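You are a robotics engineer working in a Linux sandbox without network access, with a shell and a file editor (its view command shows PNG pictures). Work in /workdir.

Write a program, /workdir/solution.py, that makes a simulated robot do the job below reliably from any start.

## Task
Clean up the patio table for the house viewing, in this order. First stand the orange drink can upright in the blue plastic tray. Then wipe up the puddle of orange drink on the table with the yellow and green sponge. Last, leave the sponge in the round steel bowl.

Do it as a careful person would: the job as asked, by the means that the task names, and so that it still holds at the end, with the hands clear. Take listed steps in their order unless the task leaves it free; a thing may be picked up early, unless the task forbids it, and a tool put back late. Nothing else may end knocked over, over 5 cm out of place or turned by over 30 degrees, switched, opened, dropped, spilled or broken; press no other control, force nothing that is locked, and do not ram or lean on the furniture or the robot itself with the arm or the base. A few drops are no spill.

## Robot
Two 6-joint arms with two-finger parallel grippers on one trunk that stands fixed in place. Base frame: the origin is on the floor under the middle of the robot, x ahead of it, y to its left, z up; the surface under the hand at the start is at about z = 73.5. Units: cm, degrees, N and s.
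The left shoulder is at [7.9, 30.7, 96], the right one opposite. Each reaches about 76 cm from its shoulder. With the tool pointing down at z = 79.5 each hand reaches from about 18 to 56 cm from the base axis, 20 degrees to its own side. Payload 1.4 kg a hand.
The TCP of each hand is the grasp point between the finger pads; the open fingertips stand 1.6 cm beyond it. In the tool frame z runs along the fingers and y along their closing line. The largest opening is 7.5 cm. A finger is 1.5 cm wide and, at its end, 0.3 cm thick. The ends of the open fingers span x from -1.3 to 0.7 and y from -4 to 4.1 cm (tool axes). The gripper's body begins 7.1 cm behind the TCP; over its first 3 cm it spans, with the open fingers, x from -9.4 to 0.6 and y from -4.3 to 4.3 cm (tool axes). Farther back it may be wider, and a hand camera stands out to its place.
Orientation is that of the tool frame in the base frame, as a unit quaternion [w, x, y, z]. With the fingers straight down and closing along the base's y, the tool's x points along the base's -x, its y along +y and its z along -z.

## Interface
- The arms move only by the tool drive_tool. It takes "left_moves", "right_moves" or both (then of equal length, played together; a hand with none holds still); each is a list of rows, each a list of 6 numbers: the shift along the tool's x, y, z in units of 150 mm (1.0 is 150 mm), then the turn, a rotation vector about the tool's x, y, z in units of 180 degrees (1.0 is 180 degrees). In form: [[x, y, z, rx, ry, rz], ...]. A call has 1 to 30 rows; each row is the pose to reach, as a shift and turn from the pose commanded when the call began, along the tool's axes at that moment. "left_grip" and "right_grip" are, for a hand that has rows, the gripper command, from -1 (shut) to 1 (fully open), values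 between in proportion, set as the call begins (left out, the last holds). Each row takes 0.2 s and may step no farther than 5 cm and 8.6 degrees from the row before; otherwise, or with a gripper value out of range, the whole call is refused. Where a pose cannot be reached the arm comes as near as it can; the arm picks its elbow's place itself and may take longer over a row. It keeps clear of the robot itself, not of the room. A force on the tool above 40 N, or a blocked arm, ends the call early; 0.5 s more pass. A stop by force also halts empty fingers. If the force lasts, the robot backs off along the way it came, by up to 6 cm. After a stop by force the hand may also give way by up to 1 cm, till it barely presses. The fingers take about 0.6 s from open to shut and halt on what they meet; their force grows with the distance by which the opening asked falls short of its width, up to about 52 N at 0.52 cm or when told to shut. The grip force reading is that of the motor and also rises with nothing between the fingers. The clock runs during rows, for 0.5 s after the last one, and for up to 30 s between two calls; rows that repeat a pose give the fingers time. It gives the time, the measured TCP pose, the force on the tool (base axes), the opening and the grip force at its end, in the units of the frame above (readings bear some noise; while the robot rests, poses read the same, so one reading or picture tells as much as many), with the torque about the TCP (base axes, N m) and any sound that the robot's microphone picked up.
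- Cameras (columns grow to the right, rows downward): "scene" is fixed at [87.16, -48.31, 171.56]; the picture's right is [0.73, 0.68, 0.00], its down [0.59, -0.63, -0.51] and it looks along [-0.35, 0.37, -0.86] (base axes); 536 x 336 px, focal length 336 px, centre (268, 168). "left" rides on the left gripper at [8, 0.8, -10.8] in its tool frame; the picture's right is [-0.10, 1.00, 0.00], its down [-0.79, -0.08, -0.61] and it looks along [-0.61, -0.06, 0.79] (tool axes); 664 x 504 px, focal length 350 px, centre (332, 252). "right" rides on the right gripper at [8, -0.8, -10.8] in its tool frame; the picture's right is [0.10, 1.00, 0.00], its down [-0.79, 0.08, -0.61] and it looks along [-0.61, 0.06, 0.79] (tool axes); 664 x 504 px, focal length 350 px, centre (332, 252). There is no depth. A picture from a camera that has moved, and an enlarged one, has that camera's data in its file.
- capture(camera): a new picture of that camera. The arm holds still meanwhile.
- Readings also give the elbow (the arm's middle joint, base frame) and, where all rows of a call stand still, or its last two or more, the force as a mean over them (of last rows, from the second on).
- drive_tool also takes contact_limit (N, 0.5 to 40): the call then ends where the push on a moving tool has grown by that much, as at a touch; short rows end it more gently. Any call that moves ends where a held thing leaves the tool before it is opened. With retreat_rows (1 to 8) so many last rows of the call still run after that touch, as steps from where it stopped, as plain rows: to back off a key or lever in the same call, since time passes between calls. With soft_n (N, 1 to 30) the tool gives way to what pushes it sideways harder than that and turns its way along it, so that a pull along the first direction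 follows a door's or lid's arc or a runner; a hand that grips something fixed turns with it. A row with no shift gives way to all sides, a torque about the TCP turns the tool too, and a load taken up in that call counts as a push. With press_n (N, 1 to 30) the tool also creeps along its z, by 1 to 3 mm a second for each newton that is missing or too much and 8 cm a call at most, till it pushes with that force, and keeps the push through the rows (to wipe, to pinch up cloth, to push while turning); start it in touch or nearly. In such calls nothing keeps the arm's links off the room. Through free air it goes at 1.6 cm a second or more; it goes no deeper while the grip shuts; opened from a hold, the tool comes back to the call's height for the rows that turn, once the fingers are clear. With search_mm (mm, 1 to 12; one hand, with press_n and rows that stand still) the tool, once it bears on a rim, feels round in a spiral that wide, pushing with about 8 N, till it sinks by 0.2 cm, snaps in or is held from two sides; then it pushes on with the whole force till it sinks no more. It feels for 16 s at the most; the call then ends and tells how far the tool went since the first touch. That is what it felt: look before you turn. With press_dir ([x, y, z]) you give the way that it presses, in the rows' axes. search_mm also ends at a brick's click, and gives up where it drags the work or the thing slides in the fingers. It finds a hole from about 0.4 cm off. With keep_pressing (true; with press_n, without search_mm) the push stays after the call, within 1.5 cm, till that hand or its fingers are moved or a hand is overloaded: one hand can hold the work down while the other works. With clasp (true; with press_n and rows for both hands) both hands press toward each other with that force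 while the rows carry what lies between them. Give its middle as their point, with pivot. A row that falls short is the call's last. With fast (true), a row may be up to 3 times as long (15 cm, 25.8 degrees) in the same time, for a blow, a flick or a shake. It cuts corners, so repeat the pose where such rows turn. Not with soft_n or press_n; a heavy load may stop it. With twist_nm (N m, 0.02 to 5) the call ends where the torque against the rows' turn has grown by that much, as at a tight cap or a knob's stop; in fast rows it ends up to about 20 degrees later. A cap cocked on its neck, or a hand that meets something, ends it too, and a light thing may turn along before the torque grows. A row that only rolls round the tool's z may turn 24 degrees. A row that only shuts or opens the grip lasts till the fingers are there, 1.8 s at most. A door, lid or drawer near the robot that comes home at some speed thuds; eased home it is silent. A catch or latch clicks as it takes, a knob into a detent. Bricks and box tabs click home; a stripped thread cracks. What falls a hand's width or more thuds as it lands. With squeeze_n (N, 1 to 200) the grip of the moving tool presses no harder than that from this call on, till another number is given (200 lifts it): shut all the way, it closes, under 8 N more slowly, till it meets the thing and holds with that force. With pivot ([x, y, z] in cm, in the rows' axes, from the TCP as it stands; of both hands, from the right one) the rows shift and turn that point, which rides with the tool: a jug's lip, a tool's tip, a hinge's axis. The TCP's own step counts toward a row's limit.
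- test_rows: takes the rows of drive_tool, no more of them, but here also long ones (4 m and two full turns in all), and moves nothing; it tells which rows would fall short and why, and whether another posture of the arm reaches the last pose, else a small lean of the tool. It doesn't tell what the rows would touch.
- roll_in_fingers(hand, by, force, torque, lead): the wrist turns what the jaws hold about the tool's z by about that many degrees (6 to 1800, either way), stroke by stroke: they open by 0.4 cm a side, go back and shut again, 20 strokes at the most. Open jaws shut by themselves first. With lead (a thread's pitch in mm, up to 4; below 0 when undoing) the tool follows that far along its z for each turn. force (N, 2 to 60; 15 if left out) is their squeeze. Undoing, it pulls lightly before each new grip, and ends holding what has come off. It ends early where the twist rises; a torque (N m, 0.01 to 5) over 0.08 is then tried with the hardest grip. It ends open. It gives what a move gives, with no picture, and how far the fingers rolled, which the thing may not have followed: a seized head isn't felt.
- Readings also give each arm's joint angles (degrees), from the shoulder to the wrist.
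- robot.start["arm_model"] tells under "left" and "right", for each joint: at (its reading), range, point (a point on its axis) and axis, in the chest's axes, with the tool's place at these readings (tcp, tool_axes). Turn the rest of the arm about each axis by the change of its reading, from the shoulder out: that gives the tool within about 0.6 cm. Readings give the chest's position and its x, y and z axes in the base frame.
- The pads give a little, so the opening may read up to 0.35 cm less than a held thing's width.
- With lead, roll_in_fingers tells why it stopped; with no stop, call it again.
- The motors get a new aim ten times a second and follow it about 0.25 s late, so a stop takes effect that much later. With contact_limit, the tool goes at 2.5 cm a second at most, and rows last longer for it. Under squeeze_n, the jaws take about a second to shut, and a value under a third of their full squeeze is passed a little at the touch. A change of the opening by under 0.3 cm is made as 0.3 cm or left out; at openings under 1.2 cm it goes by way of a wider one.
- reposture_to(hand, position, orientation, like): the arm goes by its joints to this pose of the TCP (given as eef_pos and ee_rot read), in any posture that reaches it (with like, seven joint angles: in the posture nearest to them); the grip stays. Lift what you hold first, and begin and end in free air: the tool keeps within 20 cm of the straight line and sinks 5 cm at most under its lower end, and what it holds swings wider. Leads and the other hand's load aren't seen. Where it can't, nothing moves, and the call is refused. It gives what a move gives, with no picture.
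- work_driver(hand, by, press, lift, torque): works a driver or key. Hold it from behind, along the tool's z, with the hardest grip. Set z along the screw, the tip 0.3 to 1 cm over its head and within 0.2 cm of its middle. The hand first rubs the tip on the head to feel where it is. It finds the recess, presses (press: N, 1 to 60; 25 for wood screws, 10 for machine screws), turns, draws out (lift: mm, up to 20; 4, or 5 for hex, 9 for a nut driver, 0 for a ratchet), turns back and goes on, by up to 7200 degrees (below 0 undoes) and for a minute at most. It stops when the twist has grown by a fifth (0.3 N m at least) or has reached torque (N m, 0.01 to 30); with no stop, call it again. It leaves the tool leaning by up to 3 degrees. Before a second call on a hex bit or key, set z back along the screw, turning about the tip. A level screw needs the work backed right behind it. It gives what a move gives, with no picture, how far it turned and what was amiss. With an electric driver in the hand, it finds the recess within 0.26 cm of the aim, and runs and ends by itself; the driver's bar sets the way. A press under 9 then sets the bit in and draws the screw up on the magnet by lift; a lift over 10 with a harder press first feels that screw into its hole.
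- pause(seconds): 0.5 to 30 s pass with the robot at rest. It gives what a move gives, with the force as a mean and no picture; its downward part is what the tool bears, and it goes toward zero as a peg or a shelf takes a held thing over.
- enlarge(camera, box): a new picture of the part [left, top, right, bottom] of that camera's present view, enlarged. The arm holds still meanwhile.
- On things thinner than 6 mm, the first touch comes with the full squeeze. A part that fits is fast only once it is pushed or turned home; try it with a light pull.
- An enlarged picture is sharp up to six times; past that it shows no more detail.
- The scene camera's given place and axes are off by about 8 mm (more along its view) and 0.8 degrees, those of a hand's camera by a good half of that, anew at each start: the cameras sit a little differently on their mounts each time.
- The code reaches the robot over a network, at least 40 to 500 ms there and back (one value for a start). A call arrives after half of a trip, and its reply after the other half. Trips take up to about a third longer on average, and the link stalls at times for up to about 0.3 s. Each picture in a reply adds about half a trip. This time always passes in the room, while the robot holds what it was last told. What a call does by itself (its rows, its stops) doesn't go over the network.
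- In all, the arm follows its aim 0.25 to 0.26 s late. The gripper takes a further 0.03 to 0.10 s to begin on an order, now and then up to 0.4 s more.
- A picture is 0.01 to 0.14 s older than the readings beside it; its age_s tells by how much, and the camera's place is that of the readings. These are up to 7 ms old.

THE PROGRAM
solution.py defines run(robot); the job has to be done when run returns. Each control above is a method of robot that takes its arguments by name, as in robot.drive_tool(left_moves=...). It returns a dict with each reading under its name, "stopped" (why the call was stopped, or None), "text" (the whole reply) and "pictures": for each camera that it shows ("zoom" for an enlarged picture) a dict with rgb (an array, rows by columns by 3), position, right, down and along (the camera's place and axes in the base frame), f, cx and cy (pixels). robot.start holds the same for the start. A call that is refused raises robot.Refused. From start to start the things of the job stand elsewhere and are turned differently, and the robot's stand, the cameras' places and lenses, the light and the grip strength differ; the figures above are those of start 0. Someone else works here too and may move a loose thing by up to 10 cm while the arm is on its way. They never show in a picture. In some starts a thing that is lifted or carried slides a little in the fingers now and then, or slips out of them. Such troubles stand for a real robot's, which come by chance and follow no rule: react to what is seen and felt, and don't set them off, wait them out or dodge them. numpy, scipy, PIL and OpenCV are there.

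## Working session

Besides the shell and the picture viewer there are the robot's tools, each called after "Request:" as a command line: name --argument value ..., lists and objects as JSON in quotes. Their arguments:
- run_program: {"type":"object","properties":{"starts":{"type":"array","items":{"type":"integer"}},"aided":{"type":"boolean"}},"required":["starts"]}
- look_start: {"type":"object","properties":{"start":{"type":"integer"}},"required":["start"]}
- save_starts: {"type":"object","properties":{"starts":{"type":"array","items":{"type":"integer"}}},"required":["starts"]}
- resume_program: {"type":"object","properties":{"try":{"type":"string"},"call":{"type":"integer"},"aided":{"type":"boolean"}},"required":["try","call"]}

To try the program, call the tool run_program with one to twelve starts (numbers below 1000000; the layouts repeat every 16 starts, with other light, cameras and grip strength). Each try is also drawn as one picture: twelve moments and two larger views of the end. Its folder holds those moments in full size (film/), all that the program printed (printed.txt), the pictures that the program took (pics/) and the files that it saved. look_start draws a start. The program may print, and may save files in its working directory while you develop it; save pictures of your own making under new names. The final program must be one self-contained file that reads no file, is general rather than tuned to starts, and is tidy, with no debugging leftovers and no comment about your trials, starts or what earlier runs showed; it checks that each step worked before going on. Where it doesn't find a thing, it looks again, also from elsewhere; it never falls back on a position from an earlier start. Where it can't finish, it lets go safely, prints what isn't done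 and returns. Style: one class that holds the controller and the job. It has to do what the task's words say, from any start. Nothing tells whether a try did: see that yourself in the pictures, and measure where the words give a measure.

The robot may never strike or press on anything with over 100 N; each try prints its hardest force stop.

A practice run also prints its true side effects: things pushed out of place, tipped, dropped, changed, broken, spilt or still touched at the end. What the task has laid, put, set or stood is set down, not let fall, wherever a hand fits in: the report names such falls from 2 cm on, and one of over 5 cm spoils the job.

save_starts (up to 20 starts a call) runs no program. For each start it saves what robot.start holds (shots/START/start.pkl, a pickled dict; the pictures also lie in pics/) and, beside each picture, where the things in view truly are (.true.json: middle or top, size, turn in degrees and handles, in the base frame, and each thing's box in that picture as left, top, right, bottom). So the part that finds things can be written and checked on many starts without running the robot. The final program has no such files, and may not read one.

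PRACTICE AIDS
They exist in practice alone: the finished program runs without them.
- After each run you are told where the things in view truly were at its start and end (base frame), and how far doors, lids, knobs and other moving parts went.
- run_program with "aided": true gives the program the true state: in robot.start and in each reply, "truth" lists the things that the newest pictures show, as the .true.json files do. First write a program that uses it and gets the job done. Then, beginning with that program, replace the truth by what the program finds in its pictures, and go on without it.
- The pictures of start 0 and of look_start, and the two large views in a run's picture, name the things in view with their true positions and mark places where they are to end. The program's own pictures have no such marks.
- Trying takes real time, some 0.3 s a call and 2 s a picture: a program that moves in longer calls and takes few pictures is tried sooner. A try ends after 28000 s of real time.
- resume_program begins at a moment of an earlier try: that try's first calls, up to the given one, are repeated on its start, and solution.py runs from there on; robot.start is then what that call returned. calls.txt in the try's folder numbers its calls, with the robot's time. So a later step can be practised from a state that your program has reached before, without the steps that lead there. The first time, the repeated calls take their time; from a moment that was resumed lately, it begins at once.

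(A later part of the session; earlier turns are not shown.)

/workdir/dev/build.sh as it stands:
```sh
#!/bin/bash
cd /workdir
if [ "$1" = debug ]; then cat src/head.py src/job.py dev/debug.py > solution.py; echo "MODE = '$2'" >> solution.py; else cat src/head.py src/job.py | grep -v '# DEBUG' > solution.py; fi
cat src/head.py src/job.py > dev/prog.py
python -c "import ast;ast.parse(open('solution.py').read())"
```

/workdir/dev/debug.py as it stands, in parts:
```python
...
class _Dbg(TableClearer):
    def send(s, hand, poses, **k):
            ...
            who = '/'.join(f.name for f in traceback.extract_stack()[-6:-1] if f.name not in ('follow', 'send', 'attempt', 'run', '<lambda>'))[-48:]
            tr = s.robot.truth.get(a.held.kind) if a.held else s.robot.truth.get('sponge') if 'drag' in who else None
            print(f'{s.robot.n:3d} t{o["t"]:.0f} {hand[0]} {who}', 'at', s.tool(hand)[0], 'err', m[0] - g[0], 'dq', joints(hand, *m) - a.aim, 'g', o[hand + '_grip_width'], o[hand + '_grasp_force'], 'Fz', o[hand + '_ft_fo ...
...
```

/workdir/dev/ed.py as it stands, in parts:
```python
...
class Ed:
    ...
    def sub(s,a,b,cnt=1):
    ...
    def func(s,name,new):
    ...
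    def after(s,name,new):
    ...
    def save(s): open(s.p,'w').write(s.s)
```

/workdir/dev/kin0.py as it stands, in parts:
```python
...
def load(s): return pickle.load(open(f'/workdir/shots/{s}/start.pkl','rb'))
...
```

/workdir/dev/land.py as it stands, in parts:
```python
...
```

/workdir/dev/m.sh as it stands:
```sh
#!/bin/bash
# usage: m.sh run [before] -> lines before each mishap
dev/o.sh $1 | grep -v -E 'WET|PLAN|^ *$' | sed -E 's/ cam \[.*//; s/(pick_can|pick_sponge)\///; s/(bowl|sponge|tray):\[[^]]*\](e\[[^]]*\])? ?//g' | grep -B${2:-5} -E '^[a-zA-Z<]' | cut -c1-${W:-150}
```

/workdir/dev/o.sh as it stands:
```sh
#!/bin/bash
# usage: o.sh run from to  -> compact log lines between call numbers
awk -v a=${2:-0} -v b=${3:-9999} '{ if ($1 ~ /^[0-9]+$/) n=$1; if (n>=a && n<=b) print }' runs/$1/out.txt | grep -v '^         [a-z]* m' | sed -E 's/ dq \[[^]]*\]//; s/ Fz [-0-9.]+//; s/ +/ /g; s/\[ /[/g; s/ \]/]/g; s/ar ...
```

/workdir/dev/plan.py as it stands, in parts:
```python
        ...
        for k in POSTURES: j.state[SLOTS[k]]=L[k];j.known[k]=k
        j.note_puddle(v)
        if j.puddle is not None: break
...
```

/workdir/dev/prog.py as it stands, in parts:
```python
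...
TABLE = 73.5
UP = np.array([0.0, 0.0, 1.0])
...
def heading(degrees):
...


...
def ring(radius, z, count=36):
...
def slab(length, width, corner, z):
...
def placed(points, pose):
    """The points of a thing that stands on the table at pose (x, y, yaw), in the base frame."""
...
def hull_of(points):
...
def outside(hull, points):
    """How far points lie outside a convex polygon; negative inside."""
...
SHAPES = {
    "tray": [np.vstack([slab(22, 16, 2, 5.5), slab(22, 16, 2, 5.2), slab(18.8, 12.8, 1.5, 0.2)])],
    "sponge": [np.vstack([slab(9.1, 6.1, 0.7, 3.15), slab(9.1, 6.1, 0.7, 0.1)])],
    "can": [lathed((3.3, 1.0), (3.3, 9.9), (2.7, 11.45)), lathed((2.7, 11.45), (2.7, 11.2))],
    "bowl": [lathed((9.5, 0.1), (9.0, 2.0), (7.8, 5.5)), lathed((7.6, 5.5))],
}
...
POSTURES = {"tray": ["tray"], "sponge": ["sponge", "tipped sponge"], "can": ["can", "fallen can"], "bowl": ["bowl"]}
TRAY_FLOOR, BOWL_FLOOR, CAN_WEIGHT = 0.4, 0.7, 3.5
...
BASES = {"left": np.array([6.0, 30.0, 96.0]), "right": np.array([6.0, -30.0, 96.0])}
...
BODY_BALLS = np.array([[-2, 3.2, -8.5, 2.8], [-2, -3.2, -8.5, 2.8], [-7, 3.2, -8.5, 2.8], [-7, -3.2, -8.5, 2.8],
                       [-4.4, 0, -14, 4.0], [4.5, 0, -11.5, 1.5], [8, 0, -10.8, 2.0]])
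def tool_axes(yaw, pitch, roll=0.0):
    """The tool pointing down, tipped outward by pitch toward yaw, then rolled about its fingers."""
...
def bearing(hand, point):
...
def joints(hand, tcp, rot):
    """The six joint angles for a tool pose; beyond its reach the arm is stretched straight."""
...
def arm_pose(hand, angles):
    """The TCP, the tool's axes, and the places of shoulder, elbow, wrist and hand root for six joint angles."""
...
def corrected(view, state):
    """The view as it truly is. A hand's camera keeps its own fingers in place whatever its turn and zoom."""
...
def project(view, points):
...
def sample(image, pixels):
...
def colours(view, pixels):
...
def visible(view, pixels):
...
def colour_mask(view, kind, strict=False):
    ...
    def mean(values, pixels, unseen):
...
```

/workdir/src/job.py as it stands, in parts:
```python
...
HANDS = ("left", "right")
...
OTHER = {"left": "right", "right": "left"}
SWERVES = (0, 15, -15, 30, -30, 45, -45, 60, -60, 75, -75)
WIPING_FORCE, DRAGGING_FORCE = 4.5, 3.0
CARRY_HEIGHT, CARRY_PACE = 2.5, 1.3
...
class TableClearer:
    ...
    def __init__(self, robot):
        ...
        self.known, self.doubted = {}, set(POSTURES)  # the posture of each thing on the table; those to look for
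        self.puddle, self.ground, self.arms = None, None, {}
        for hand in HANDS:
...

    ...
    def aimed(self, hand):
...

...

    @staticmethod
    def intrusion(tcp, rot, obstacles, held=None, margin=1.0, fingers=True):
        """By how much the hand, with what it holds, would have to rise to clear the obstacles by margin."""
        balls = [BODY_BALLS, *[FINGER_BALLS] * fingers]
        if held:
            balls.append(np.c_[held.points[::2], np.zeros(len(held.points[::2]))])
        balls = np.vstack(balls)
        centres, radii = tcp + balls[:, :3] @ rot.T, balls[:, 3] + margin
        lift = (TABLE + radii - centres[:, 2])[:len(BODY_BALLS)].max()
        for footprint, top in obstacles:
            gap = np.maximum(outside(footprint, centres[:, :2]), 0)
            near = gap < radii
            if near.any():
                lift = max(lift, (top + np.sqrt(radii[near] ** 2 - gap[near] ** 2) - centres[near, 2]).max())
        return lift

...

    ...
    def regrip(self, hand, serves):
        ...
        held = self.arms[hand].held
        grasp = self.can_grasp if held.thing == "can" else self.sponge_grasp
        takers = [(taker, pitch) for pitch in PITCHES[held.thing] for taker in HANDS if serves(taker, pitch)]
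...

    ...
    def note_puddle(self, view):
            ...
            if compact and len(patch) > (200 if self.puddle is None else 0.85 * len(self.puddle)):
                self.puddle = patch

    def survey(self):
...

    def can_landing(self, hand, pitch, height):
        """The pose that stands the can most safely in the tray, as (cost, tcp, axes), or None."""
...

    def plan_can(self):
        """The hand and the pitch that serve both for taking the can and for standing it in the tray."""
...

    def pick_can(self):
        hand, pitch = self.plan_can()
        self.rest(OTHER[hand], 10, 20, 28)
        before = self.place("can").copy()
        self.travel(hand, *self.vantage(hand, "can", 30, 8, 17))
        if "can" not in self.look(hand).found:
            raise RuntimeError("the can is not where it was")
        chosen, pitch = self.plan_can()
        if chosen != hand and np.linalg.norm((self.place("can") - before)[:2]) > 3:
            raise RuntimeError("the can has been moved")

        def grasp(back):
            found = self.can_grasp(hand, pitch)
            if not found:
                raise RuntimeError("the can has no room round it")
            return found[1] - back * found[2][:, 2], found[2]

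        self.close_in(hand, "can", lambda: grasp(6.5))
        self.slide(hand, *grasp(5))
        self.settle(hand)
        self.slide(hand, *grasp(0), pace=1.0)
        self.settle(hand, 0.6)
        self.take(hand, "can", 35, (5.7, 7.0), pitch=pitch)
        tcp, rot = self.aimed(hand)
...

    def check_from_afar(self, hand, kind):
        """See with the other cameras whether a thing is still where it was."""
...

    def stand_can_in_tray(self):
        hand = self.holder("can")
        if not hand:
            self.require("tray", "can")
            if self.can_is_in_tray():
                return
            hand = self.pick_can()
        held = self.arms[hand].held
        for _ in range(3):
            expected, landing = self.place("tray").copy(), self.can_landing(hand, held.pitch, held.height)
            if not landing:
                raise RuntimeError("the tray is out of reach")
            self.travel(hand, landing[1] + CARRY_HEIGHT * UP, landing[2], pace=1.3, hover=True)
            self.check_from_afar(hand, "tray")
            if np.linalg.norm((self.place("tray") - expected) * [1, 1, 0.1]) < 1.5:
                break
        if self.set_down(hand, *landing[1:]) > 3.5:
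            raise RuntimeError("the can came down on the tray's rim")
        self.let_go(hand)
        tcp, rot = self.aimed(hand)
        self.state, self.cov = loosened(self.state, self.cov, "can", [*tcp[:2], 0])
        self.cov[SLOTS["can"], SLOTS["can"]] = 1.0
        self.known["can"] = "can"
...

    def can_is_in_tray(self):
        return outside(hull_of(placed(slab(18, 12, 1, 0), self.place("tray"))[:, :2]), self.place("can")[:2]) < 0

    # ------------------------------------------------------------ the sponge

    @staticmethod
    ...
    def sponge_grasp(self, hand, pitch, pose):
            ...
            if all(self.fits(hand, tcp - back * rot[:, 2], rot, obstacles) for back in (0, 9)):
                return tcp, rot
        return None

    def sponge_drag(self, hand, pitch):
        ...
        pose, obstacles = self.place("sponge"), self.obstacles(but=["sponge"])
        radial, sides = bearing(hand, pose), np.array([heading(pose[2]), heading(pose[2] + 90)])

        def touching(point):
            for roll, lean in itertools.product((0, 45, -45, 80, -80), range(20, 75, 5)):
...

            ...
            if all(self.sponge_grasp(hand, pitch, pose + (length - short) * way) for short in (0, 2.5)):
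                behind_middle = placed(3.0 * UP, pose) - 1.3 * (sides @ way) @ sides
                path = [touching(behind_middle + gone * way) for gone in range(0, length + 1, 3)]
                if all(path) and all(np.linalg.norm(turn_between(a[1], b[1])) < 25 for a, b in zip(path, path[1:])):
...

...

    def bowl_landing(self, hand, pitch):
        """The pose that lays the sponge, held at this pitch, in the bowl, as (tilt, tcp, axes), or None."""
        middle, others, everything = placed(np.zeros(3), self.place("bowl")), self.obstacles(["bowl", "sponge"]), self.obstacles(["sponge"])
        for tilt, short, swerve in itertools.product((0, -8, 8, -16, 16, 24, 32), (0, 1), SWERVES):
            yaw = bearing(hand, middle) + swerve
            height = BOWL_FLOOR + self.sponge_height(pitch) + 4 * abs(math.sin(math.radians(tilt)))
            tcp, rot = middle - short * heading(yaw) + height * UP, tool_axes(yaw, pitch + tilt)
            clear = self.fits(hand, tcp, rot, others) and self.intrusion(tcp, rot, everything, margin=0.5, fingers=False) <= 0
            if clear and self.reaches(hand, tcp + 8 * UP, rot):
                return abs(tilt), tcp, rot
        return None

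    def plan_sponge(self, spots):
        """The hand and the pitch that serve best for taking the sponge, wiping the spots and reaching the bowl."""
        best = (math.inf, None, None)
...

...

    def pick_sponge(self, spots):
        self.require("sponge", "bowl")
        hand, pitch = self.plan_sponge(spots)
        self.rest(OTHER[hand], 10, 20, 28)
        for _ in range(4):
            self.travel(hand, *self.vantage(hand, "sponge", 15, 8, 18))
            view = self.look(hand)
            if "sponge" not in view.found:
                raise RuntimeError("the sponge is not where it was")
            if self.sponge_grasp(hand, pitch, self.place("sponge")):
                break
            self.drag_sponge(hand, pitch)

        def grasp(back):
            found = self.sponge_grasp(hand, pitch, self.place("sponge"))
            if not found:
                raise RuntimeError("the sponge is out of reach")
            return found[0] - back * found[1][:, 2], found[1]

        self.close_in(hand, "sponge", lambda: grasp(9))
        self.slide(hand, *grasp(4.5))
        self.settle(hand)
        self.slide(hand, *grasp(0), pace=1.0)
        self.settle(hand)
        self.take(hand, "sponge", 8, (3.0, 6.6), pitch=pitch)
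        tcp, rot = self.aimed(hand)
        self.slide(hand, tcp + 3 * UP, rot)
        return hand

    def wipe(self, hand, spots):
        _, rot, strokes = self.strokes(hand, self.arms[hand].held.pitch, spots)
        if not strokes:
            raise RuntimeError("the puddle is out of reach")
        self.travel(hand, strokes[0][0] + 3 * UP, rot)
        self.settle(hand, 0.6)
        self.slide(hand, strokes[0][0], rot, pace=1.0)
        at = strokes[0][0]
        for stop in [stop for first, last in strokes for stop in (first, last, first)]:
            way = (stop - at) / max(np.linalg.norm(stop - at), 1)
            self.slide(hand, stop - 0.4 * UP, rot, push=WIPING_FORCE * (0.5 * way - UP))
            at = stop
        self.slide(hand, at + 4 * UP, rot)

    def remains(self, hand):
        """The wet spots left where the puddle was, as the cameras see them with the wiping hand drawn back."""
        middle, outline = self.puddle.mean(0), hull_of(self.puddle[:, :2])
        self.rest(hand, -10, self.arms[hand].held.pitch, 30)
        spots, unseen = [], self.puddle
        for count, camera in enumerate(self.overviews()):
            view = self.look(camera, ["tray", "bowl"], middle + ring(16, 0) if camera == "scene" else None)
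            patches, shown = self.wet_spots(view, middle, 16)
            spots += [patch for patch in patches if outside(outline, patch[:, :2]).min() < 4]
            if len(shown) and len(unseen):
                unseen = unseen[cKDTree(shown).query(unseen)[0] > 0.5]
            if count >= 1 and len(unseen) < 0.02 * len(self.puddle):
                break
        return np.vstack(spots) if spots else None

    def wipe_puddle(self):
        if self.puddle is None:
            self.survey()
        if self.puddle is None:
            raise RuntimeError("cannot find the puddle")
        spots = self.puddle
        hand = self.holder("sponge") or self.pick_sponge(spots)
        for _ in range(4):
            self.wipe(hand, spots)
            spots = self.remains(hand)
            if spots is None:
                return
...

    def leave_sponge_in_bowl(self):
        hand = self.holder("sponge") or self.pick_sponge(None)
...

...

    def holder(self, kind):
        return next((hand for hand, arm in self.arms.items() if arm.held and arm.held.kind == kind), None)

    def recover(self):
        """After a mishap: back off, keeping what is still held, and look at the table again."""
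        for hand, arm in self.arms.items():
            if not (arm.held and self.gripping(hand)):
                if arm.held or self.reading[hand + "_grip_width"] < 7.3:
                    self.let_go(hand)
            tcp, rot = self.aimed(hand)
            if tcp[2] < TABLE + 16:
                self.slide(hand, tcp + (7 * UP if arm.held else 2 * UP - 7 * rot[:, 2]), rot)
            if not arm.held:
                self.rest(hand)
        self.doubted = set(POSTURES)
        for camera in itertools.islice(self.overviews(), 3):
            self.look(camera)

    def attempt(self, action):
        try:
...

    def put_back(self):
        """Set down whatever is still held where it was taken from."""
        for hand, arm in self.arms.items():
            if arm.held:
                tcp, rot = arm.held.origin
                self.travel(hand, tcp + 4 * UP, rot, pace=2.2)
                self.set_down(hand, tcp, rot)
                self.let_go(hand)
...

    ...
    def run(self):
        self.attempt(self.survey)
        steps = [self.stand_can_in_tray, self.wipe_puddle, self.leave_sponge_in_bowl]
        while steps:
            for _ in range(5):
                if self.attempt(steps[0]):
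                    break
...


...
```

```bash
cd /workdir; python - <<'E'
import sys; sys.path.insert(0,'dev')
from ed import Ed
e=Ed('src/job.py')
e.func('inspect','')
e.func('vantage','''
    def inspect(self, hand, thing, pitch, back, up):
        """Look from a pose in which a hand's camera has a thing before the fingertips."""
        middle, obstacles = placed(np.zeros(3), self.place(thing)), self.obstacles()
        for more, swerve in itertools.product(range(0, 25, 4), SWERVES):
            yaw = bearing(hand, middle) + swerve
            pose = middle - (back + more / 2) * heading(yaw) + up * UP, tool_axes(yaw, pitch + more)
            if self.fits(hand, *pose, obstacles, margin=2):
                self.travel(hand, *pose)
                return self.look(hand)
        raise RuntimeError(f"the {thing} is out of reach")

    def approach(self, hand, thing, plan, *vantage):
        """Bring the hand that the plan names near a thing and plan again on a near look. Gives the pitch to take it at."""
        before = self.place(thing).copy()
        if thing not in self.inspect(hand, thing, *vantage).found:
            raise RuntimeError(f"the {thing} is not where it was")
        return plan(HANDS if np.linalg.norm((self.place(thing) - before)[:2]) > 4 else [hand])
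''')
e.func('approach','')
e.func('can_grasp','''
    @staticmethod
    def can_height(pitch):
        """How high to take the can for the camera to clear the table."""
        return max(7.6, 3.25 - tool_axes(0, pitch)[2] @ BODY_BALLS[-1, :3])

    def can_grasp(self, hand, pitch, pose):
        """The grasp on the standing can at this pitch that swerves least, as (tcp, axes), or None."""
        tcp, obstacles = placed(self.can_height(pitch) * UP, pose), self.obstacles(but=["can"])
        for swerve in SWERVES:
            rot = tool_axes(bearing(hand, tcp) + swerve, pitch)
            if all(self.fits(hand, tcp + shift, rot, obstacles, margin=1.2) for shift in (0, -6.5 * rot[:, 2], 4 * UP)):
                return tcp, rot
        return None
''')
e.func('can_landing','''
    def can_landing(self, hand, pitch, height=None):
        """The pose that stands the can most safely in the tray, as (risk, tcp, axes). The risk is infinite if there is none."""
        obstacles, height = self.obstacles(but=["can"]), height or self.can_height(pitch)
        for risk, length, width, tilt, swerve in LANDINGS:
            foot = placed(np.array([length, width, TRAY_FLOOR]), self.place("tray"))
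            yaw, lean = bearing(hand, foot) + swerve, math.radians(tilt)
            tcp = foot + (height * math.cos(lean) + 2.7 * math.sin(lean)) * UP - height * math.sin(lean) * heading(yaw)
            if np.linalg.norm((tcp - BASES[hand])[:2]) < 58.5 + 18.6 * math.sin(math.radians(pitch + tilt)):
                rot = tool_axes(yaw, pitch + tilt)
                if self.fits(hand, tcp, rot, obstacles, margin=0.8) and self.reaches(hand, tcp + 8 * UP, rot):
                    return risk, tcp, rot
        return math.inf, None, None
''')
e.func('plan_can','''
    def plan_can(self, hands=HANDS):
        """The hand and the pitch that serve best both for taking the can and for standing it in the tray."""
        best = (math.inf, None, None)
        for pitch, hand in itertools.product(PITCHES["can"], hands):
            cost = (pitch - 40) / 12
            grasp = cost < best[0] and self.can_grasp(hand, pitch, self.place("can"))
            if grasp:
                cost += abs(joints(hand, *grasp)[4]) / 25 + min(self.can_landing(hand, pitch)[0], 25)
                best = min(best, (cost, hand, pitch))
        if best[1] is None:
            raise RuntimeError("the can cannot be reached")
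        return best[1:]
''')
e.func('pick_can','''
    def pick_can(self):
        hand, pitch = self.plan_can()
        self.rest(OTHER[hand], 10, 20, 28)
        if self.can_landing(hand, pitch)[0] < math.inf:
            self.inspect(hand, "tray", 38, 14, 20)
        self.approach(hand, "can", 30, 8, 17)
        hand, pitch = self.plan_can([hand])

        def grasp(back):
            found = self.can_grasp(hand, pitch, self.place("can"))
            if not found:
                raise RuntimeError("the can has no room round it")
            return found[0] - back * found[1][:, 2], found[1]

        self.close_in(hand, "can", lambda: grasp(6.5))
        self.slide(hand, *grasp(5))
        self.settle(hand)
        self.slide(hand, *grasp(0), pace=1.0)
        self.settle(hand, 0.6)
        self.take(hand, "can", pitch, 35, (5.7, 7.0))
        return hand
''')
e.after('inspect','''
    def approach(self, hand, thing, *vantage):
        """Make sure from near that a thing is about where, and as, the plan for it has it."""
        place, kind = self.place(thing).copy(), self.known[thing]
        if thing not in self.inspect(hand, thing, *vantage).found:
            raise RuntimeError(f"the {thing} is not where it was")
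        if self.known[thing] != kind or np.linalg.norm((self.place(thing) - place)[:2]) > 5:
            raise RuntimeError(f"the {thing} has been moved")
''')
e.func('check_from_afar','''
    def hover_over(self, hand, thing, landing):
        """Carry the held thing to above its landing in the tray or bowl, checked with the other cameras. Gives the landing."""
        for _ in range(4):
            expected, (_, tcp, rot) = self.place(thing).copy(), landing()
            if tcp is None:
                raise RuntimeError(f"the {thing} is out of reach")
            self.travel(hand, tcp + CARRY_HEIGHT * UP, rot, pace=CARRY_PACE, hover=True)
            seen = [thing in self.look(camera, [thing]).found for camera in ("scene", OTHER[hand])]
            if np.linalg.norm((self.place(thing) - expected) * [1, 1, 0.1 * (thing == "tray")]) < 1.5:
                return landing()[1:] if landing()[1] is not None else (tcp, rot)
        raise RuntimeError(f"the {thing} has been moved")
'''.replace('''            seen = [thing in self.look(camera, [thing]).found for camera in ("scene", OTHER[hand])]
''','''            for camera in ("scene", OTHER[hand]):
                self.look(camera, [thing])
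''').replace('''return landing()[1:] if landing()[1] is not None else (tcp, rot)''','return tcp, rot'))
e.func('stand_can_in_tray','''
    def stand_can_in_tray(self):
        hand = self.holder("can")
        if not hand:
            self.require("tray", "can")
            if self.can_is_in_tray():
                return
            hand = self.pick_can()
        held = self.arms[hand].held
        risk = self.can_landing(hand, held.pitch, held.height)[0]
        if risk > 8:
            self.regrip(hand, lambda taker, pitch: self.can_landing(taker, pitch)[0] < min(risk - 5, 15))
        if self.set_down(hand, *self.hover_over(hand, "tray", lambda: self.can_landing(hand, held.pitch, held.height))) > 3.5:
            raise RuntimeError("the can came down on the tray's rim")
        self.let_go(hand)
        tcp, rot = self.aimed(hand)
        self.slide(hand, tcp - 7 * rot[:, 2] + UP, rot)
        self.inspect(hand, "can", 30, 10, 20)
        self.require("can")
        if not self.can_is_in_tray():
            raise RuntimeError("the can does not stand in the tray")
''')
e.func('can_is_in_tray','''
    def can_is_in_tray(self):
        floor = hull_of(placed(slab(18, 12, 1, 0), self.place("tray"))[:, :2])
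        return self.known["can"] == "can" and outside(floor, self.place("can")[:2]) < 0
''')
e.sub('''BEAM = ''','''# Ways to stand the can in the tray, the safest first: (risk, offset along the tray, offset across it, tilt, swerve).
LANDINGS = sorted(((length / 3.5) ** 4 + (width / 1.1) ** 2 + abs(length) / 20 + tilt / 3 + abs(swerve) / 30, length, width, tilt, swerve)
                  for length in (0, 1.5, -1.5, 3, -3, 4.2, -4.2, 5, -5, 5.8, -5.8) for width in np.arange(-5, 6) * 0.65
                  for tilt in (0, 4, 8, 12) for swerve in SWERVES[:5])
BEAM = ''')
# sponge
e.sub('''                behind_middle = placed(3.0 * UP, pose) - 1.3 * (sides @ way) @ sides
''','''                behind_middle = placed((size[2] - 0.15) * UP, pose) - ((sides @ way) * [1.3, 0.42 * size[1]]) @ sides
''')
e.sub('''        radial, sides = bearing(hand, pose), np.array([heading(pose[2]), heading(pose[2] + 90)])
''','''        radial, sides = bearing(hand, pose), np.array([heading(pose[2]), heading(pose[2] + 90)])
        size = SHAPES[self.known["sponge"]][0].max(0)
''')
e.func('bowl_landing','''
    def bowl_landing(self, hand, pitch):
        """The pose that lays the sponge in the bowl, as (risk, tcp, axes). The risk is infinite if there is none."""
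        middle = placed(np.zeros(3), self.place("bowl"))
        others, everything = self.obstacles(but=["bowl", "sponge"]), self.obstacles(but=["sponge"])
        for tilt, short, swerve in itertools.product((0, -8, 8, -16, 16, 24, 32), (0, 1), SWERVES):
            yaw = bearing(hand, middle) + swerve
            height = BOWL_FLOOR + self.sponge_height(pitch) + 4 * abs(math.sin(math.radians(tilt)))
            tcp, rot = middle - short * heading(yaw) + height * UP, tool_axes(yaw, pitch + tilt)
            clear = self.fits(hand, tcp, rot, others) and self.intrusion(tcp, rot, everything, margin=0.5, fingers=False) <= 0
            if clear and self.reaches(hand, tcp + 8 * UP, rot):
                return abs(tilt) / 16, tcp, rot
        return math.inf, None, None
''')
e.func('plan_sponge','''
    def plan_sponge(self, spots, hands=HANDS):
        """The hand and the pitch that serve best for taking the sponge, wiping the spots and reaching the bowl."""
        best = (math.inf, None, None)
        for pitch, hand in itertools.product(PITCHES["sponge"], hands):
            cost = pitch / 20
            if cost < best[0]:
                cost += min(self.bowl_landing(hand, pitch)[0], 6)
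            if cost < best[0] and not self.sponge_grasp(hand, pitch, self.place("sponge")):
                drag = self.sponge_drag(hand, pitch)
                cost += 1.5 + len(drag) / 5 if drag else math.inf
            if cost < best[0] and spots is not None:
                cost += 40 * (1 - self.strokes(hand, pitch, spots)[0])
            if cost < best[0]:
                best = cost, hand, pitch
        if best[1] is None:
            raise RuntimeError("the sponge cannot be reached")
        return best[1:]
''')
e.func('pick_sponge','''
    def pick_sponge(self, spots):
        self.require("sponge", "bowl")
        hand, pitch = self.plan_sponge(spots)
        self.rest(OTHER[hand], 10, 20, 28)
        self.approach(hand, "sponge", 15, 8, 18)
        for _ in range(4):
            hand, pitch = self.plan_sponge(spots, [hand])
            if self.sponge_grasp(hand, pitch, self.place("sponge")):
                break
            self.drag_sponge(hand, pitch)
            if "sponge" not in self.inspect(hand, "sponge", 15, 8, 18).found:
                raise RuntimeError("the sponge is not where it was drawn to")

        def grasp(back):
            found = self.sponge_grasp(hand, pitch, self.place("sponge"))
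            if not found:
                raise RuntimeError("the sponge is out of reach")
            return found[0] - back * found[1][:, 2], found[1]

        self.close_in(hand, "sponge", lambda: grasp(9))
        self.slide(hand, *grasp(4.5))
        self.settle(hand)
        self.slide(hand, *grasp(0), pace=1.0)
        self.settle(hand)
        width = np.ptp(SHAPES[self.known["sponge"]][0][:, 1])
        self.take(hand, "sponge", pitch, 8, (0.5 * width, width + 0.5))
        return hand
''')
e.func('wipe','''
    def wipe(self, hand, spots):
        share, rot, strokes = self.strokes(hand, self.arms[hand].held.pitch, spots)
        if share < 0.5:
            self.regrip(hand, lambda taker, pitch: self.strokes(taker, pitch, spots)[0] > share + 0.3)
        if not strokes:
            raise RuntimeError("the puddle is out of reach")
        self.travel(hand, strokes[0][0] + CARRY_HEIGHT * UP, rot, pace=2.0)
        self.settle(hand, 0.6)
        self.slide(hand, strokes[0][0], rot, pace=1.0)
        at = strokes[0][0]
        for stop in [stop for first, last in strokes for stop in (first, last, first)]:
            way = (stop - at) / max(np.linalg.norm(stop - at), 1)
            self.slide(hand, stop - 0.4 * UP, rot, push=WIPING_FORCE * (0.5 * way - UP))
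            at = stop
        self.slide(hand, at + CARRY_HEIGHT * UP, rot)

    def step_aside(self, hand, spots):
        """Hold the sponge just above that free part of the table where the arm hides these spots least."""
        held, obstacles = self.arms[hand].held, self.obstacles()
        line_of_sight = cKDTree(np.linspace(spots.mean(0), self.robot.start["pictures"]["scene"]["position"], 50))
        poses = [(spot + (held.height + CARRY_HEIGHT) * UP, tool_axes(bearing(hand, spot), held.pitch))
                 for spot in self.free_spots(5, spots.mean(0))]
        poses = [pose for pose in poses if self.fits(hand, *pose, obstacles, held=held)]

        def clearance(pose):
            return min(15, line_of_sight.query([pose[0], *arm_pose(hand, joints(hand, *pose))[2]])[0].min())

        self.travel(hand, *max(poses, key=clearance, default=(held.origin[0] + CARRY_HEIGHT * UP, held.origin[1])), pace=2.0)
''')
e.func('remains','''
    def remains(self, hand):
        """The wet spots that the cameras see where the puddle was."""
        middle, outline = self.puddle.mean(0), hull_of(self.puddle[:, :2])
        spots, unseen = [np.zeros((0, 3))], self.puddle
        self.rest(OTHER[hand], 22, 20, 30)
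        for _ in range(3):
            self.step_aside(hand, unseen)
            for camera in ("scene", OTHER[hand]):
                view = self.look(camera, ["tray", "can", "bowl"], middle + ring(16, 0) if camera == "scene" else None)
                patches, shown = self.wet_spots(view, middle, 16)
                spots += [patch for patch in patches if outside(outline, patch[:, :2]).min() < 4]
                if len(shown) and len(unseen):
                    unseen = unseen[cKDTree(shown).query(unseen)[0] > 0.5]
            if len(unseen) < 0.02 * len(self.puddle):
                break
        return np.vstack(spots)
''')
e.func('wipe_puddle','''
    def wipe_puddle(self):
        hand = self.holder("sponge") or self.pick_sponge(self.wet)
        for count in range(4):
            self.wipe(hand, self.wet)
            left = self.remains(hand)
            if len(left) <= 10 * count:
                return
            self.wet = left
        print("Not done: some of the puddle does not come off.")
''')
e.func('leave_sponge_in_bowl','''
    def sponge_is_in_bowl(self, hand):
        """Whether a look into the bowl from above shows enough of the sponge's colours."""
        view = corrected(self.inspect(hand, "bowl", 5, 4, 22), self.state)
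        middle = placed((BOWL_FLOOR + 3) * UP, self.place("bowl"))
        cells = np.stack(np.meshgrid(*[np.arange(-7, 7, 0.25)] * 2, 0), -1).reshape(-1, 3)
        pixels = project(view, middle + cells[np.linalg.norm(cells, axis=1) < 7])
        return (sample(colour_mask(view, "sponge", True), pixels) * visible(view, pixels)).sum() / 16 > 18

    def leave_sponge_in_bowl(self):
        self.require("bowl")
        hand = self.holder("sponge")
        if not hand:
            nearer = min(HANDS, key=lambda hand: np.linalg.norm(BASES[hand][:2] - self.place("bowl")[:2]))
            if self.sponge_is_in_bowl(nearer):
                return
            hand = self.pick_sponge(None)
        held = self.arms[hand].held
        if self.bowl_landing(hand, held.pitch)[0] == math.inf:
            self.regrip(hand, lambda taker, pitch: self.bowl_landing(taker, pitch)[0] < math.inf)
        if self.set_down(hand, *self.hover_over(hand, "bowl", lambda: self.bowl_landing(hand, held.pitch))) > 2.5:
            raise RuntimeError("the sponge came down on the bowl's rim")
        self.let_go(hand)
        tcp, rot = self.aimed(hand)
        self.slide(hand, tcp - 2 * rot[:, 2] + 6 * UP, rot)
        if not self.sponge_is_in_bowl(hand):
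            raise RuntimeError("the sponge is not in the bowl")
''')
e.sub('arm.held.kind == kind), None)','arm.held.thing == thing), None)'); e.sub('def holder(self, kind)','def holder(self, thing)')
e.func('recover','''
    def recover(self):
        """After a mishap: back off, keeping what is still held, and look at the table again."""
        for hand, arm in self.arms.items():
            if not (arm.held and self.gripping(hand)) and (arm.held or self.reading[hand + "_grip_width"] < 7.3):
                self.let_go(hand)
            tcp, rot = self.aimed(hand)
            if tcp[2] < TABLE + 16:
                self.slide(hand, tcp + (CARRY_HEIGHT * UP if arm.held else 2 * UP - 7 * rot[:, 2]), rot)
        self.doubted = set(POSTURES)
        for hand, arm in self.arms.items():
            if not arm.held:
                self.rest(hand)
        for camera in itertools.islice(self.overviews(), 3):
            self.look(camera)
''')
e.func('put_back','''
    def put_back(self):
        """Set down whatever is still held where it was taken from."""
        for hand, arm in self.arms.items():
            if arm.held:
                self.put_down(hand, *arm.held.origin)
''')
e.sub('''        self.attempt(self.survey)
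        steps = [self.stand_can_in_tray,''','''        steps = [self.survey, self.stand_can_in_tray,''')
e.sub('for _ in range(5):\n                if self.attempt','for _ in range(8):\n                if self.attempt')
e.sub('self.puddle, self.ground, self.arms = None, None, {}','self.puddle, self.wet, self.ground, self.arms = None, None, None, {}')
e.sub('                self.puddle = patch\n','                self.puddle = self.wet = patch\n')
e.save()
e=Ed('dev/debug.py')
e.sub('s.robot.truth.get(a.held.kind)','s.robot.truth.get(a.held.thing)')
e.save()
E
sed -i 's/g=j.can_grasp(h,p);l=j.can_landing(h,p,g\[1\]\[2\]-TABLE);a=f.can {h} p{p} sw{g\[0\]} land/g=j.can_grasp(h,p,L["can"]);l=j.can_landing(h,p);a=f'"'"'can {h} p{p} sw{joints(h,*g)[4]:.0f} land/' dev/plan.py
dev/build.sh debug; cd dev; export OMP_NUM_THREADS=1; python plan.py | cut -c1-120; python - <<'E'
from prog import *
for p in (40,50,60,70,80,92):
    for z in (82,):
        r=max(r for r in np.arange(50,80,.1) if joints('left',np.array([6+r,30,z]),tool_axes(0,p))[2]>32); print(p,round(r,1),round(58.5+18.6*math.sin(math.radians(p)),1))
E
```

```text
0 can right p65 sw0 land 1.0 0.2s | sponge right p15 cover 0.99 n3 drag None None None tilt 0.0 0.2s pud [ 56.4 -16.5] 9
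1 can left p60 sw-0 land 0.5 0.2s | sponge right p25 cover 1.00 n3 drag None None None tilt 0.0 0.5s pud [57.  -8.8] 95 
2 can left p40 sw-0 land 0.0 0.0s | sponge left p45 cover 1.00 n3 drag [-5.4  1.4] [-14.  74.  47.   4.   0.  -0.] [ 0. 
3 can right p70 sw52 land 2.4 0.4s | sponge right p20 cover 1.00 n3 drag None None None tilt 0.0 0.2s pud [ 56.7 -17.6] 
4 can left p70 sw0 land 1.0 0.3s | sponge right p35 cover 1.00 n3 drag None None None tilt 0.0 0.3s pud [ 51.9 -12.8] 95
5 can left p40 sw-0 land 0.0 0.0s | sponge left p40 cover 1.00 n3 drag [-4.2  3.6] [-25.  77.  38.  15.   0.  -0.] [-1. 
6 can left p40 sw0 land 0.0 0.0s | sponge right p10 cover 1.00 n2 drag None None None tilt 0.0 0.0s pud [48.8 -7.3] 55 s
7 can left p40 sw0 land 0.0 no puddle
8 can left p65 sw0 land 0.1 no puddle
9 can left p45 sw0 land 0.3 0.1s | sponge right p30 cover 1.00 n3 drag None None None tilt 0.0 0.5s pud [51.6 -7.9] 100 
10 can right p65 sw0 land 0.5 0.2s | sponge right p20 cover 1.00 n3 drag [-13.9  -3.6] [-1. 67. 53. 21. -0.  0.] [ 1. -4
11 can left p55 sw-0 land 0.1 0.1s | sponge right p10 cover 1.00 n3 drag None None None tilt 0.0 0.0s pud [ 51.3 -13.2] 
12 can left p60 sw0 land 0.1 no puddle
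13 can right p75 sw-0 land 1.0 0.3s | sponge right p20 cover 1.00 n3 drag None None None tilt 0.0 0.2s pud [ 56.8 -12.2]
14 can right p80 sw0 land 2.7 0.4s | sponge right p25 cover 1.00 n3 drag [-12.   16.4] [-8. 80. 35. 10.  1. -1.] [-6. 13
15 can left p40 sw-0 land 0.0 0.0s | sponge left p10 cover 1.00 n3 drag [-19.3   5. ] [-15.  75.  47.   4.  -0.   0.] [-
40 64.5 70.5
50 68.3 72.7
60 71.5 74.6
70 74.0 76.0
80 75.5 76.8
92 76.0 77.1
```

```bash
cd /workdir; sed -i 's/        j.note_puddle(v)/        j.doubted=set();j.note_puddle(v)/' dev/plan.py
```

```text
(no output)
```

Request:
run_program --starts '[46,34,37,39,40,42]' --aided true

```text
start 46: the program ran to its end; ended at 232 s after 112 calls; force stops 0; side effects: none; picture: runs/017_start46/film.png
truly, at the start (base frame, cm): drink can middle [60.7, 3.3, 79.3], turned 85.0 degrees; blue plastic tray middle [82.4, -16.2, 76.2], turned 97.0 degrees; sponge middle [75.6, -38.6, 75.1]; dog bowl middle [41.7, -33.8, 76.2], turned 90.0 degrees; drink can ring pull middle [60.1, 3.3, 84.9], turned to -0.0 degrees (shut 0.0, open 100.0)
truly, at the end (base frame, cm): drink can middle [79.4, -16.0, 79.6], turned 64.0 degrees; blue plastic tray middle [82.4, -16.2, 76.2], turned 97.0 degrees; sponge middle [42.6, -33.1, 75.5]; dog bowl middle [42.0, -33.8, 76.2], turned 90.0 degrees
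truly, parts that move: drink can ring pull turns from 0 (shut) to 100 (open) degrees: -0 at the start, -0 to -0 on the way, -0 at the end
wipe puddle: the sponge has been moved

start 34: the program ran to its end; ended at 190 s after 84 calls; force stops 0; side effects: none; picture: runs/017_start34/film.png
truly, at the start (base frame, cm): drink can middle [41.4, 10.0, 79.3], turned -93.0 degrees; blue plastic tray middle [64.6, 37.4, 76.2], turned -78.0 degrees; sponge middle [72.3, 12.9, 75.1]; dog bowl middle [62.2, -9.9, 76.2], turned -135.0 degrees; drink can ring pull middle [41.9, 9.9, 84.9], turned to -0.0 degrees (shut 0.0, open 100.0)
truly, at the end (base frame, cm): drink can middle [64.4, 37.0, 79.6], turned -55.0 degrees; blue plastic tray middle [64.6, 37.4, 76.2], turned -78.0 degrees; sponge middle [62.4, -9.6, 75.5]; dog bowl middle [62.1, -9.8, 76.2], turned -135.0 degrees; drink can ring pull middle [64.8, 37.4, 85.3], turned to -0.0 degrees (shut 0.0, open 100.0)
truly, parts that move: drink can ring pull turns from 0 (shut) to 100 (open) degrees: -0 at the start, -0 to -0 on the way, -0 at the end

start 37: the program ran to its end; ended at 194 s after 88 calls; force stops 0; side effects: none; picture: runs/017_start37/film.png
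truly, at the start (base frame, cm): drink can middle [42.3, 29.8, 79.3], turned -179.0 degrees; blue plastic tray middle [65.8, 34.2, 76.2], turned 5.0 degrees; sponge middle [67.7, 1.9, 75.1]; dog bowl middle [56.5, -10.1, 76.2], turned -133.0 degrees; drink can ring pull middle [42.4, 29.2, 84.9], turned to -0.0 degrees (shut 0.0, open 100.0)
truly, at the end (base frame, cm): drink can middle [64.7, 33.9, 79.6], turned -174.0 degrees; blue plastic tray middle [65.8, 34.2, 76.2], turned 5.0 degrees; sponge middle [56.2, -9.3, 75.5]; dog bowl middle [56.6, -10.2, 76.2], turned -133.0 degrees; drink can ring pull middle [64.7, 33.4, 85.3], turned to -0.0 degrees (shut 0.0, open 100.0)
truly, parts that move: drink can ring pull turns from 0 (shut) to 100 (open) degrees: -0 at the start, -0 to -0 on the way, -0 at the end

start 39: the program ran to its end; ended at 235 s after 105 calls; force stops 0; side effects: none; picture: runs/017_start39/film.png
truly, at the start (base frame, cm): drink can middle [37.3, 31.5, 79.3], turned -43.0 degrees; blue plastic tray middle [57.6, 55.5, 76.2], turned 61.0 degrees; sponge middle [74.4, 26.6, 75.1]; dog bowl middle [47.9, 5.2, 76.2], turned 54.0 degrees; drink can ring pull middle [37.7, 31.9, 84.9], turned to -0.0 degrees (shut 0.0, open 100.0)
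truly, at the end (base frame, cm): drink can middle [56.4, 55.0, 79.6], turned -22.0 degrees; blue plastic tray middle [57.6, 55.5, 76.2], turned 61.0 degrees; sponge middle [48.9, 5.3, 75.5]; dog bowl middle [47.9, 5.2, 76.2], turned 54.0 degrees
truly, parts that move: drink can ring pull turns from 0 (shut) to 100 (open) degrees: -0 at the start, -0 to -0 on the way, -0 at the end
stand can in tray: the can has been moved

start 40: the program ran to its end; ended at 315 s after 149 calls; force stops 0; side effects: none; picture: runs/017_start40/film.png
truly, at the start (base frame, cm): drink can middle [49.5, 12.1, 79.3], turned -89.0 degrees; blue plastic tray middle [75.7, 8.2, 76.2], turned 143.0 degrees; sponge middle [68.0, -31.7, 75.1]; dog bowl middle [41.4, -26.8, 76.2], turned 177.0 degrees; drink can ring pull middle [50.1, 12.1, 84.9], turned to -0.0 degrees (shut 0.0, open 100.0)
truly, at the end (base frame, cm): drink can middle [73.9, 8.7, 79.6], turned -83.0 degrees; blue plastic tray middle [75.7, 8.2, 76.2], turned 143.0 degrees; sponge middle [42.3, -27.2, 75.5]; dog bowl middle [41.4, -26.8, 76.2], turned 177.0 degrees
truly, parts that move: drink can ring pull turns from 0 (shut) to 100 (open) degrees: -0 at the start, -0 to -0 on the way, -0 at the end
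wipe puddle: the sponge has been moved
wipe puddle: the sponge has been moved
wipe puddle: the sponge has been moved
wipe puddle: the sponge has been moved

start 42: the program ran to its end; ended at 249 s after 120 calls; force stops 1, the hardest at 40 N; side effects: none; picture: runs/017_start42/film.png
truly, at the start (base frame, cm): drink can middle [49.9, 5.7, 79.3], turned 151.0 degrees; blue plastic tray middle [75.7, -7.3, 76.2], turned 144.0 degrees; sponge middle [68.1, -31.1, 75.1]; dog bowl middle [38.2, -31.2, 76.2], turned 77.0 degrees; drink can ring pull middle [49.6, 5.2, 84.9], turned to -0.0 degrees (shut 0.0, open 100.0)
truly, at the end (base frame, cm): drink can middle [74.8, -6.6, 79.6], turned 129.0 degrees; blue plastic tray middle [75.7, -7.3, 76.2], turned 144.0 degrees; sponge middle [39.0, -30.7, 75.5]; dog bowl middle [38.2, -31.2, 76.2], turned 77.0 degrees
truly, parts that move: drink can ring pull turns from 0 (shut) to 100 (open) degrees: -0 at the start, -0 to -0 on the way, -0 at the end
wipe puddle: the right arm stopped: stopped in row 2 (right hand): the force on the tool passed its limit at 40 N (the readings are from after the stop); the commanded pose is now the measured one
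```

```bash
cd /workdir; for r in 40 46; do echo == $r; dev/o.sh 017_start$r | grep -E 'LOOK|PLAN|^[a-z]' | sed -E 's/ cam \[.*//; s/(bowl|can|tray):\[[^]]*\](e\[[^]]*\])? ?//g' | grep -B4 -E '^wipe' | cut -c1-150; done; echo == 42; W=210 dev/m.sh 017_start42 8
```

```text
== 40
 PLAN plan_sponge ('right', 20) 0.4s
 40 LOOK right 1.0s sponge:[67.3 -31.2 238.7]e[-0.7 0.5] 
 PLAN plan_sponge ('right', 20) 0.2s
 42 LOOK right 0.6s sponge:[67.5 -31.2 59.3]e[-0.5 0.5]
wipe puddle: the sponge has been moved
--
 PLAN plan_sponge ('right', 20) 0.4s
 53 LOOK right 0.6s sponge:[67.7 -31.3 238.8]e[-0.3 0.4] 
 PLAN plan_sponge ('right', 20) 0.2s
 56 LOOK right 0.2s sponge:[67.7 -31.3 59.]e[-0.3 0.4]
wipe puddle: the sponge has been moved
--
 69 LOOK right 0.2s sponge:[67.9 -31.1 239.2]e[-0.1 0.6]
 80 LOOK right 0.7s sponge:[57.2 -33.8 238.6]e[-0.1 0.4] 
 PLAN plan_sponge ('right', 20) 0.1s
 82 LOOK right 0.2s sponge:[57.2 -33.8 58.5]e[-0.1 0.4]
wipe puddle: the sponge has been moved
--
 PLAN plan_sponge ('right', 20) 0.2s
 93 LOOK right 0.8s sponge:[57.4 -33.6 238.7]e[0.1 0.6] 
 PLAN plan_sponge ('right', 20) 0.1s
 95 LOOK right 0.2s sponge:[57.4 -33.6 58.7]e[0.1 0.6]
wipe puddle: the sponge has been moved
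== 46
 PLAN plan_sponge ('right', 25) 0.4s
 35 LOOK right 0.9s sponge:[74.3 -38.4 16.1]e[-1.3 0.2] 
 PLAN plan_sponge ('right', 25) 0.3s
 39 LOOK right 0.4s sponge:[74.1 -38.5 196.5]e[-1.5 0.1]
wipe puddle: the sponge has been moved
== 42
 37 t76 r drag_sponge/close_in/travel at [63.4 -31.2 85.8] err [0.2 0.1 0.4] g 7.45 0.1 held [4.7 0.1 -10.7] 0.0
 38 LOOK right 0.2s 
 39 t79 r drag_sponge/set_fingers at [63.5 -31. 85.7] err [0.5 0. 0.4] g 2.69 0.1 held [4.6 -0.1 -10.6] 0.0
 40 t81 r drag_sponge/slide at [68. -31.4 82.7] err [1.3 -0.1 2.6] g 2.39 0.0 held [-0. 0.3 -7.6] 0.0
 41 t82 r drag_sponge/settle at [65.5 -31.4 79.] err [-1.1 -0.1 -1.5] g 2.39 0.0 held [2.4 0.3 -3.9] 0.0
 42 t83 r drag_sponge/settle at [65.3 -31.3 78.6] err [-1.3 0. -1.9] g 2.39 0.0 held [2.7 0.2 -3.5] 0.0
 !! 43 ['stops so far: 1, the hardest at 40 N', 'stopped in row 2 (right hand): the force on the tool passed its limit at 40 N (the readings are from after the stop); the commanded pose is now the measured one'
 43 t84 r drag_sponge/settle at [64.6 -31.3 77.5] err [0. -0. 0.] g 2.39 0.1 held [3.4 0.2 -2.4] 0.0
wipe puddle: the right arm stopped: stopped in row 2 (right hand): the force on the tool passed its limit at 40 N (the readings are from after the stop); the commanded pose is now the measured one
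```

```bash
cd /workdir; grep -E '^ *(3[3-9]|4[0-4]) ' runs/017_start42/out.txt | sed -E 's/ +/ /g' | cut -c1-260; python - <<'E'
import pickle,sys,numpy as np
sys.path.insert(0,'dev')
from prog import *
np.set_printoptions(precision=1,suppress=True,linewidth=200)
L=pickle.load(open('runs/017_start42/log.pkl','rb'))['log']
for n in range(37,44):
    name,k,o=L[n-1]
    if name=='drive_tool':
        print(n,o['right_eef_pos'],np.array(o['right_joint angles']),o['right_ft_force'],(np.array(k['right_moves'])*[15,15,15,180,180,180])[-1],len(k['right_moves']))
print(L[42][2]['text'])
E
```

```text
 33 t69 r stand_can_in_tray/inspect/travel at [ 60.8 -11.5 93.7] err [-0.1 0.2 0.2] dq [ 0.2 -0.2 -0. 0.2 0. 0.3] g 7.45 0.0 Fz -2.6
 34 LOOK right 0.7s can:[73.6 -6.6 -0.3]e[-1.2 -0. ] tray:[ 74. -7.6 143.1]e[-1.7 -0.3] cam [-0.2 -0.1 0.1 0. -0. 0.1 1.5 -2.4 -0.6 0.5 -0.5 7. 0.4 3.6]
 35 t74 r pick_sponge/approach/inspect/travel at [ 55.7 -30.7 91.7] err [-0.2 0. 0.2] dq [-0.1 -0.2 -0.2 0.6 0.3 -0.3] g 7.45 0.1 Fz 2.3
 36 LOOK right 0.7s can:[73.6 -6.4 39.6]e[-1.2 0.2] sponge:[ 65.7 -31.3 100.2]e[-2.4 -0.2] tray:[ 73.8 -7.7 143.6]e[-1.9 -0.4] cam [-0.2 -0.1 0.1 0. -0. 0.1 1.3 -0.7 -0.5 0.5 0. 6.2 1.2 3.2]
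 37 t76 r pick_sponge/drag_sponge/close_in/travel at [ 63.4 -31.2 85.8] err [0.2 0.1 0.4] dq [-0. -0.5 0.4 -0.9 0.2 -0. ] g 7.45 0.1 Fz -0.6 held [ 4.7 0.1 -10.7] 0.0
 38 LOOK right 0.2s sponge:[ 65.7 -31.3 100.2]e[-2.4 -0.2] cam [-0.2 -0.1 0.1 0. -0. 0.1 1.3 -0.6 -0.4 0.5 0.1 6.4 1.2 3.3]
 39 t79 r wipe_puddle/pick_sponge/drag_sponge/set_fingers at [ 63.5 -31. 85.7] err [0.5 0. 0.4] dq [-0. 0.2 -0.7 -0.5 0.1 -0. ] g 2.69 0.1 Fz 1.6 held [ 4.6 -0.1 -10.6] 0.0
 40 t81 r wipe_puddle/pick_sponge/drag_sponge/slide at [ 68. -31.4 82.7] err [ 1.3 -0.1 2.6] dq [-0.2 -1.8 -0.2 -2.2 0.3 -0.1] g 2.39 0.0 Fz 2.3 held [-0. 0.3 -7.6] 0.0
 41 t82 r wipe_puddle/pick_sponge/drag_sponge/settle at [ 65.5 -31.4 79. ] err [-1.1 -0.1 -1.5] dq [-0.1 0.2 1.8 0.8 0.1 0. ] g 2.39 0.0 Fz 0.9 held [ 2.4 0.3 -3.9] 0.0
 42 t83 r wipe_puddle/pick_sponge/drag_sponge/settle at [ 65.3 -31.3 78.6] err [-1.3 0. -1.9] dq [-0. 0.4 2.2 0.7 0.1 -0. ] g 2.39 0.0 Fz -1.4 held [ 2.7 0.2 -3.5] 0.0
 43 t84 r wipe_puddle/pick_sponge/drag_sponge/settle at [ 64.6 -31.3 77.5] err [ 0. -0. 0.] dq [0. 0. 0. 0. 0. 0.] g 2.39 0.1 Fz -1.4 held [ 3.4 0.2 -2.4] 0.0
 44 t86 r recover/let_go at [ 65.4 -31.3 78.4] err [ 0.7 -0. 0.9] dq [ 0. -0.1 -1.2 -0.5 -0.1 0.1] g 2.39 0.1 Fz 0.2
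37 [65.9, -31.24, 87.42] [-0.7 54.7  0.  53.9 33.7 91.  -3.2] [-5.8, -0.1, -0.6] [ -4.8  -0.9   8.4   1.7 -12.    1. ] 6
39 [66.13, -31.28, 87.39] [-0.7 55.4  0.  52.8 33.9 91.1 -3.2] [-0.2, -0.4, 1.6] [0. 0. 0. 0. 0. 0.] 1
40 [70.6, -31.66, 84.59] [-1.  70.2  0.  32.2 36.3 91.  -3.4] [-5.7, 0.6, 2.3] [ 0.7 -0.1  6.1  0.1  0.9 -0.3] 7
41 [68.22, -31.62, 80.57] [-1.  72.4  0.  33.8 39.6 91.  -3.4] [-16.7, 0.5, 0.9] [ 2.6  0.3  1.1 -0.   4.3 -0.2] 2
42 [68.02, -31.54, 80.08] [-0.9 72.8  0.  33.9 39.6 91.1 -3.4] [-32.6, 0.7, -1.4] [-1.5 -0.  -0.5  0.2 -2.5 -0. ] 2
43 [67.45, -31.52, 78.92] [-0.8 74.1  0.  33.2 40.9 91.4 -3.3] [5.7, -1.1, -1.4] [-0.7 -0.  -0.3  0.1 -1.2  0. ] 2
t: 84.5
left_eef_pos: [33.32, 25.21, 101.82]
left_ee_rot: [0.169, 0.085, 0.982, -0.016]
left_ft_force: [0.5, 0.0, -0.6]
left_wrist_torque: [0.06, 0.0, 0.02]
left_grip_width: 7.5
left_grasp_force: 0.0
left_joint angles: [9.9, -6.8, 0.0, 102.1, 65.1, 89.9, 0.0]
left_elbow: [4.91, 30.19, 122.19]
right_eef_pos: [67.45, -31.52, 78.92]
right_ee_rot: [0.273, -0.018, 0.962, -0.022]
right_ft_force: [5.7, -1.1, -1.4]
right_wrist_torque: [-0.03, 0.15, 0.01]
right_grip_width: 2.39
right_grasp_force: 0.1
right_joint angles: [-0.8, 74.1, 0.0, 33.2, 40.9, 91.4, -3.3]
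right_elbow: [33.38, -30.38, 103.22]
right joints allow a turn about the tool's z of: [120.0, -110.0]
chest position: [-0.01, -0.01, 95.99]
chest axes: [[1.0, 0.0, 0.0], [0.0, 1.0, 0.0], [0.0, 0.0, 1.0]]
stops so far: 1, the hardest at 40 N
stopped in row 2 (right hand): the force on the tool passed its limit at 40 N (the readings are from after the stop); the commanded pose is now the measured one
```

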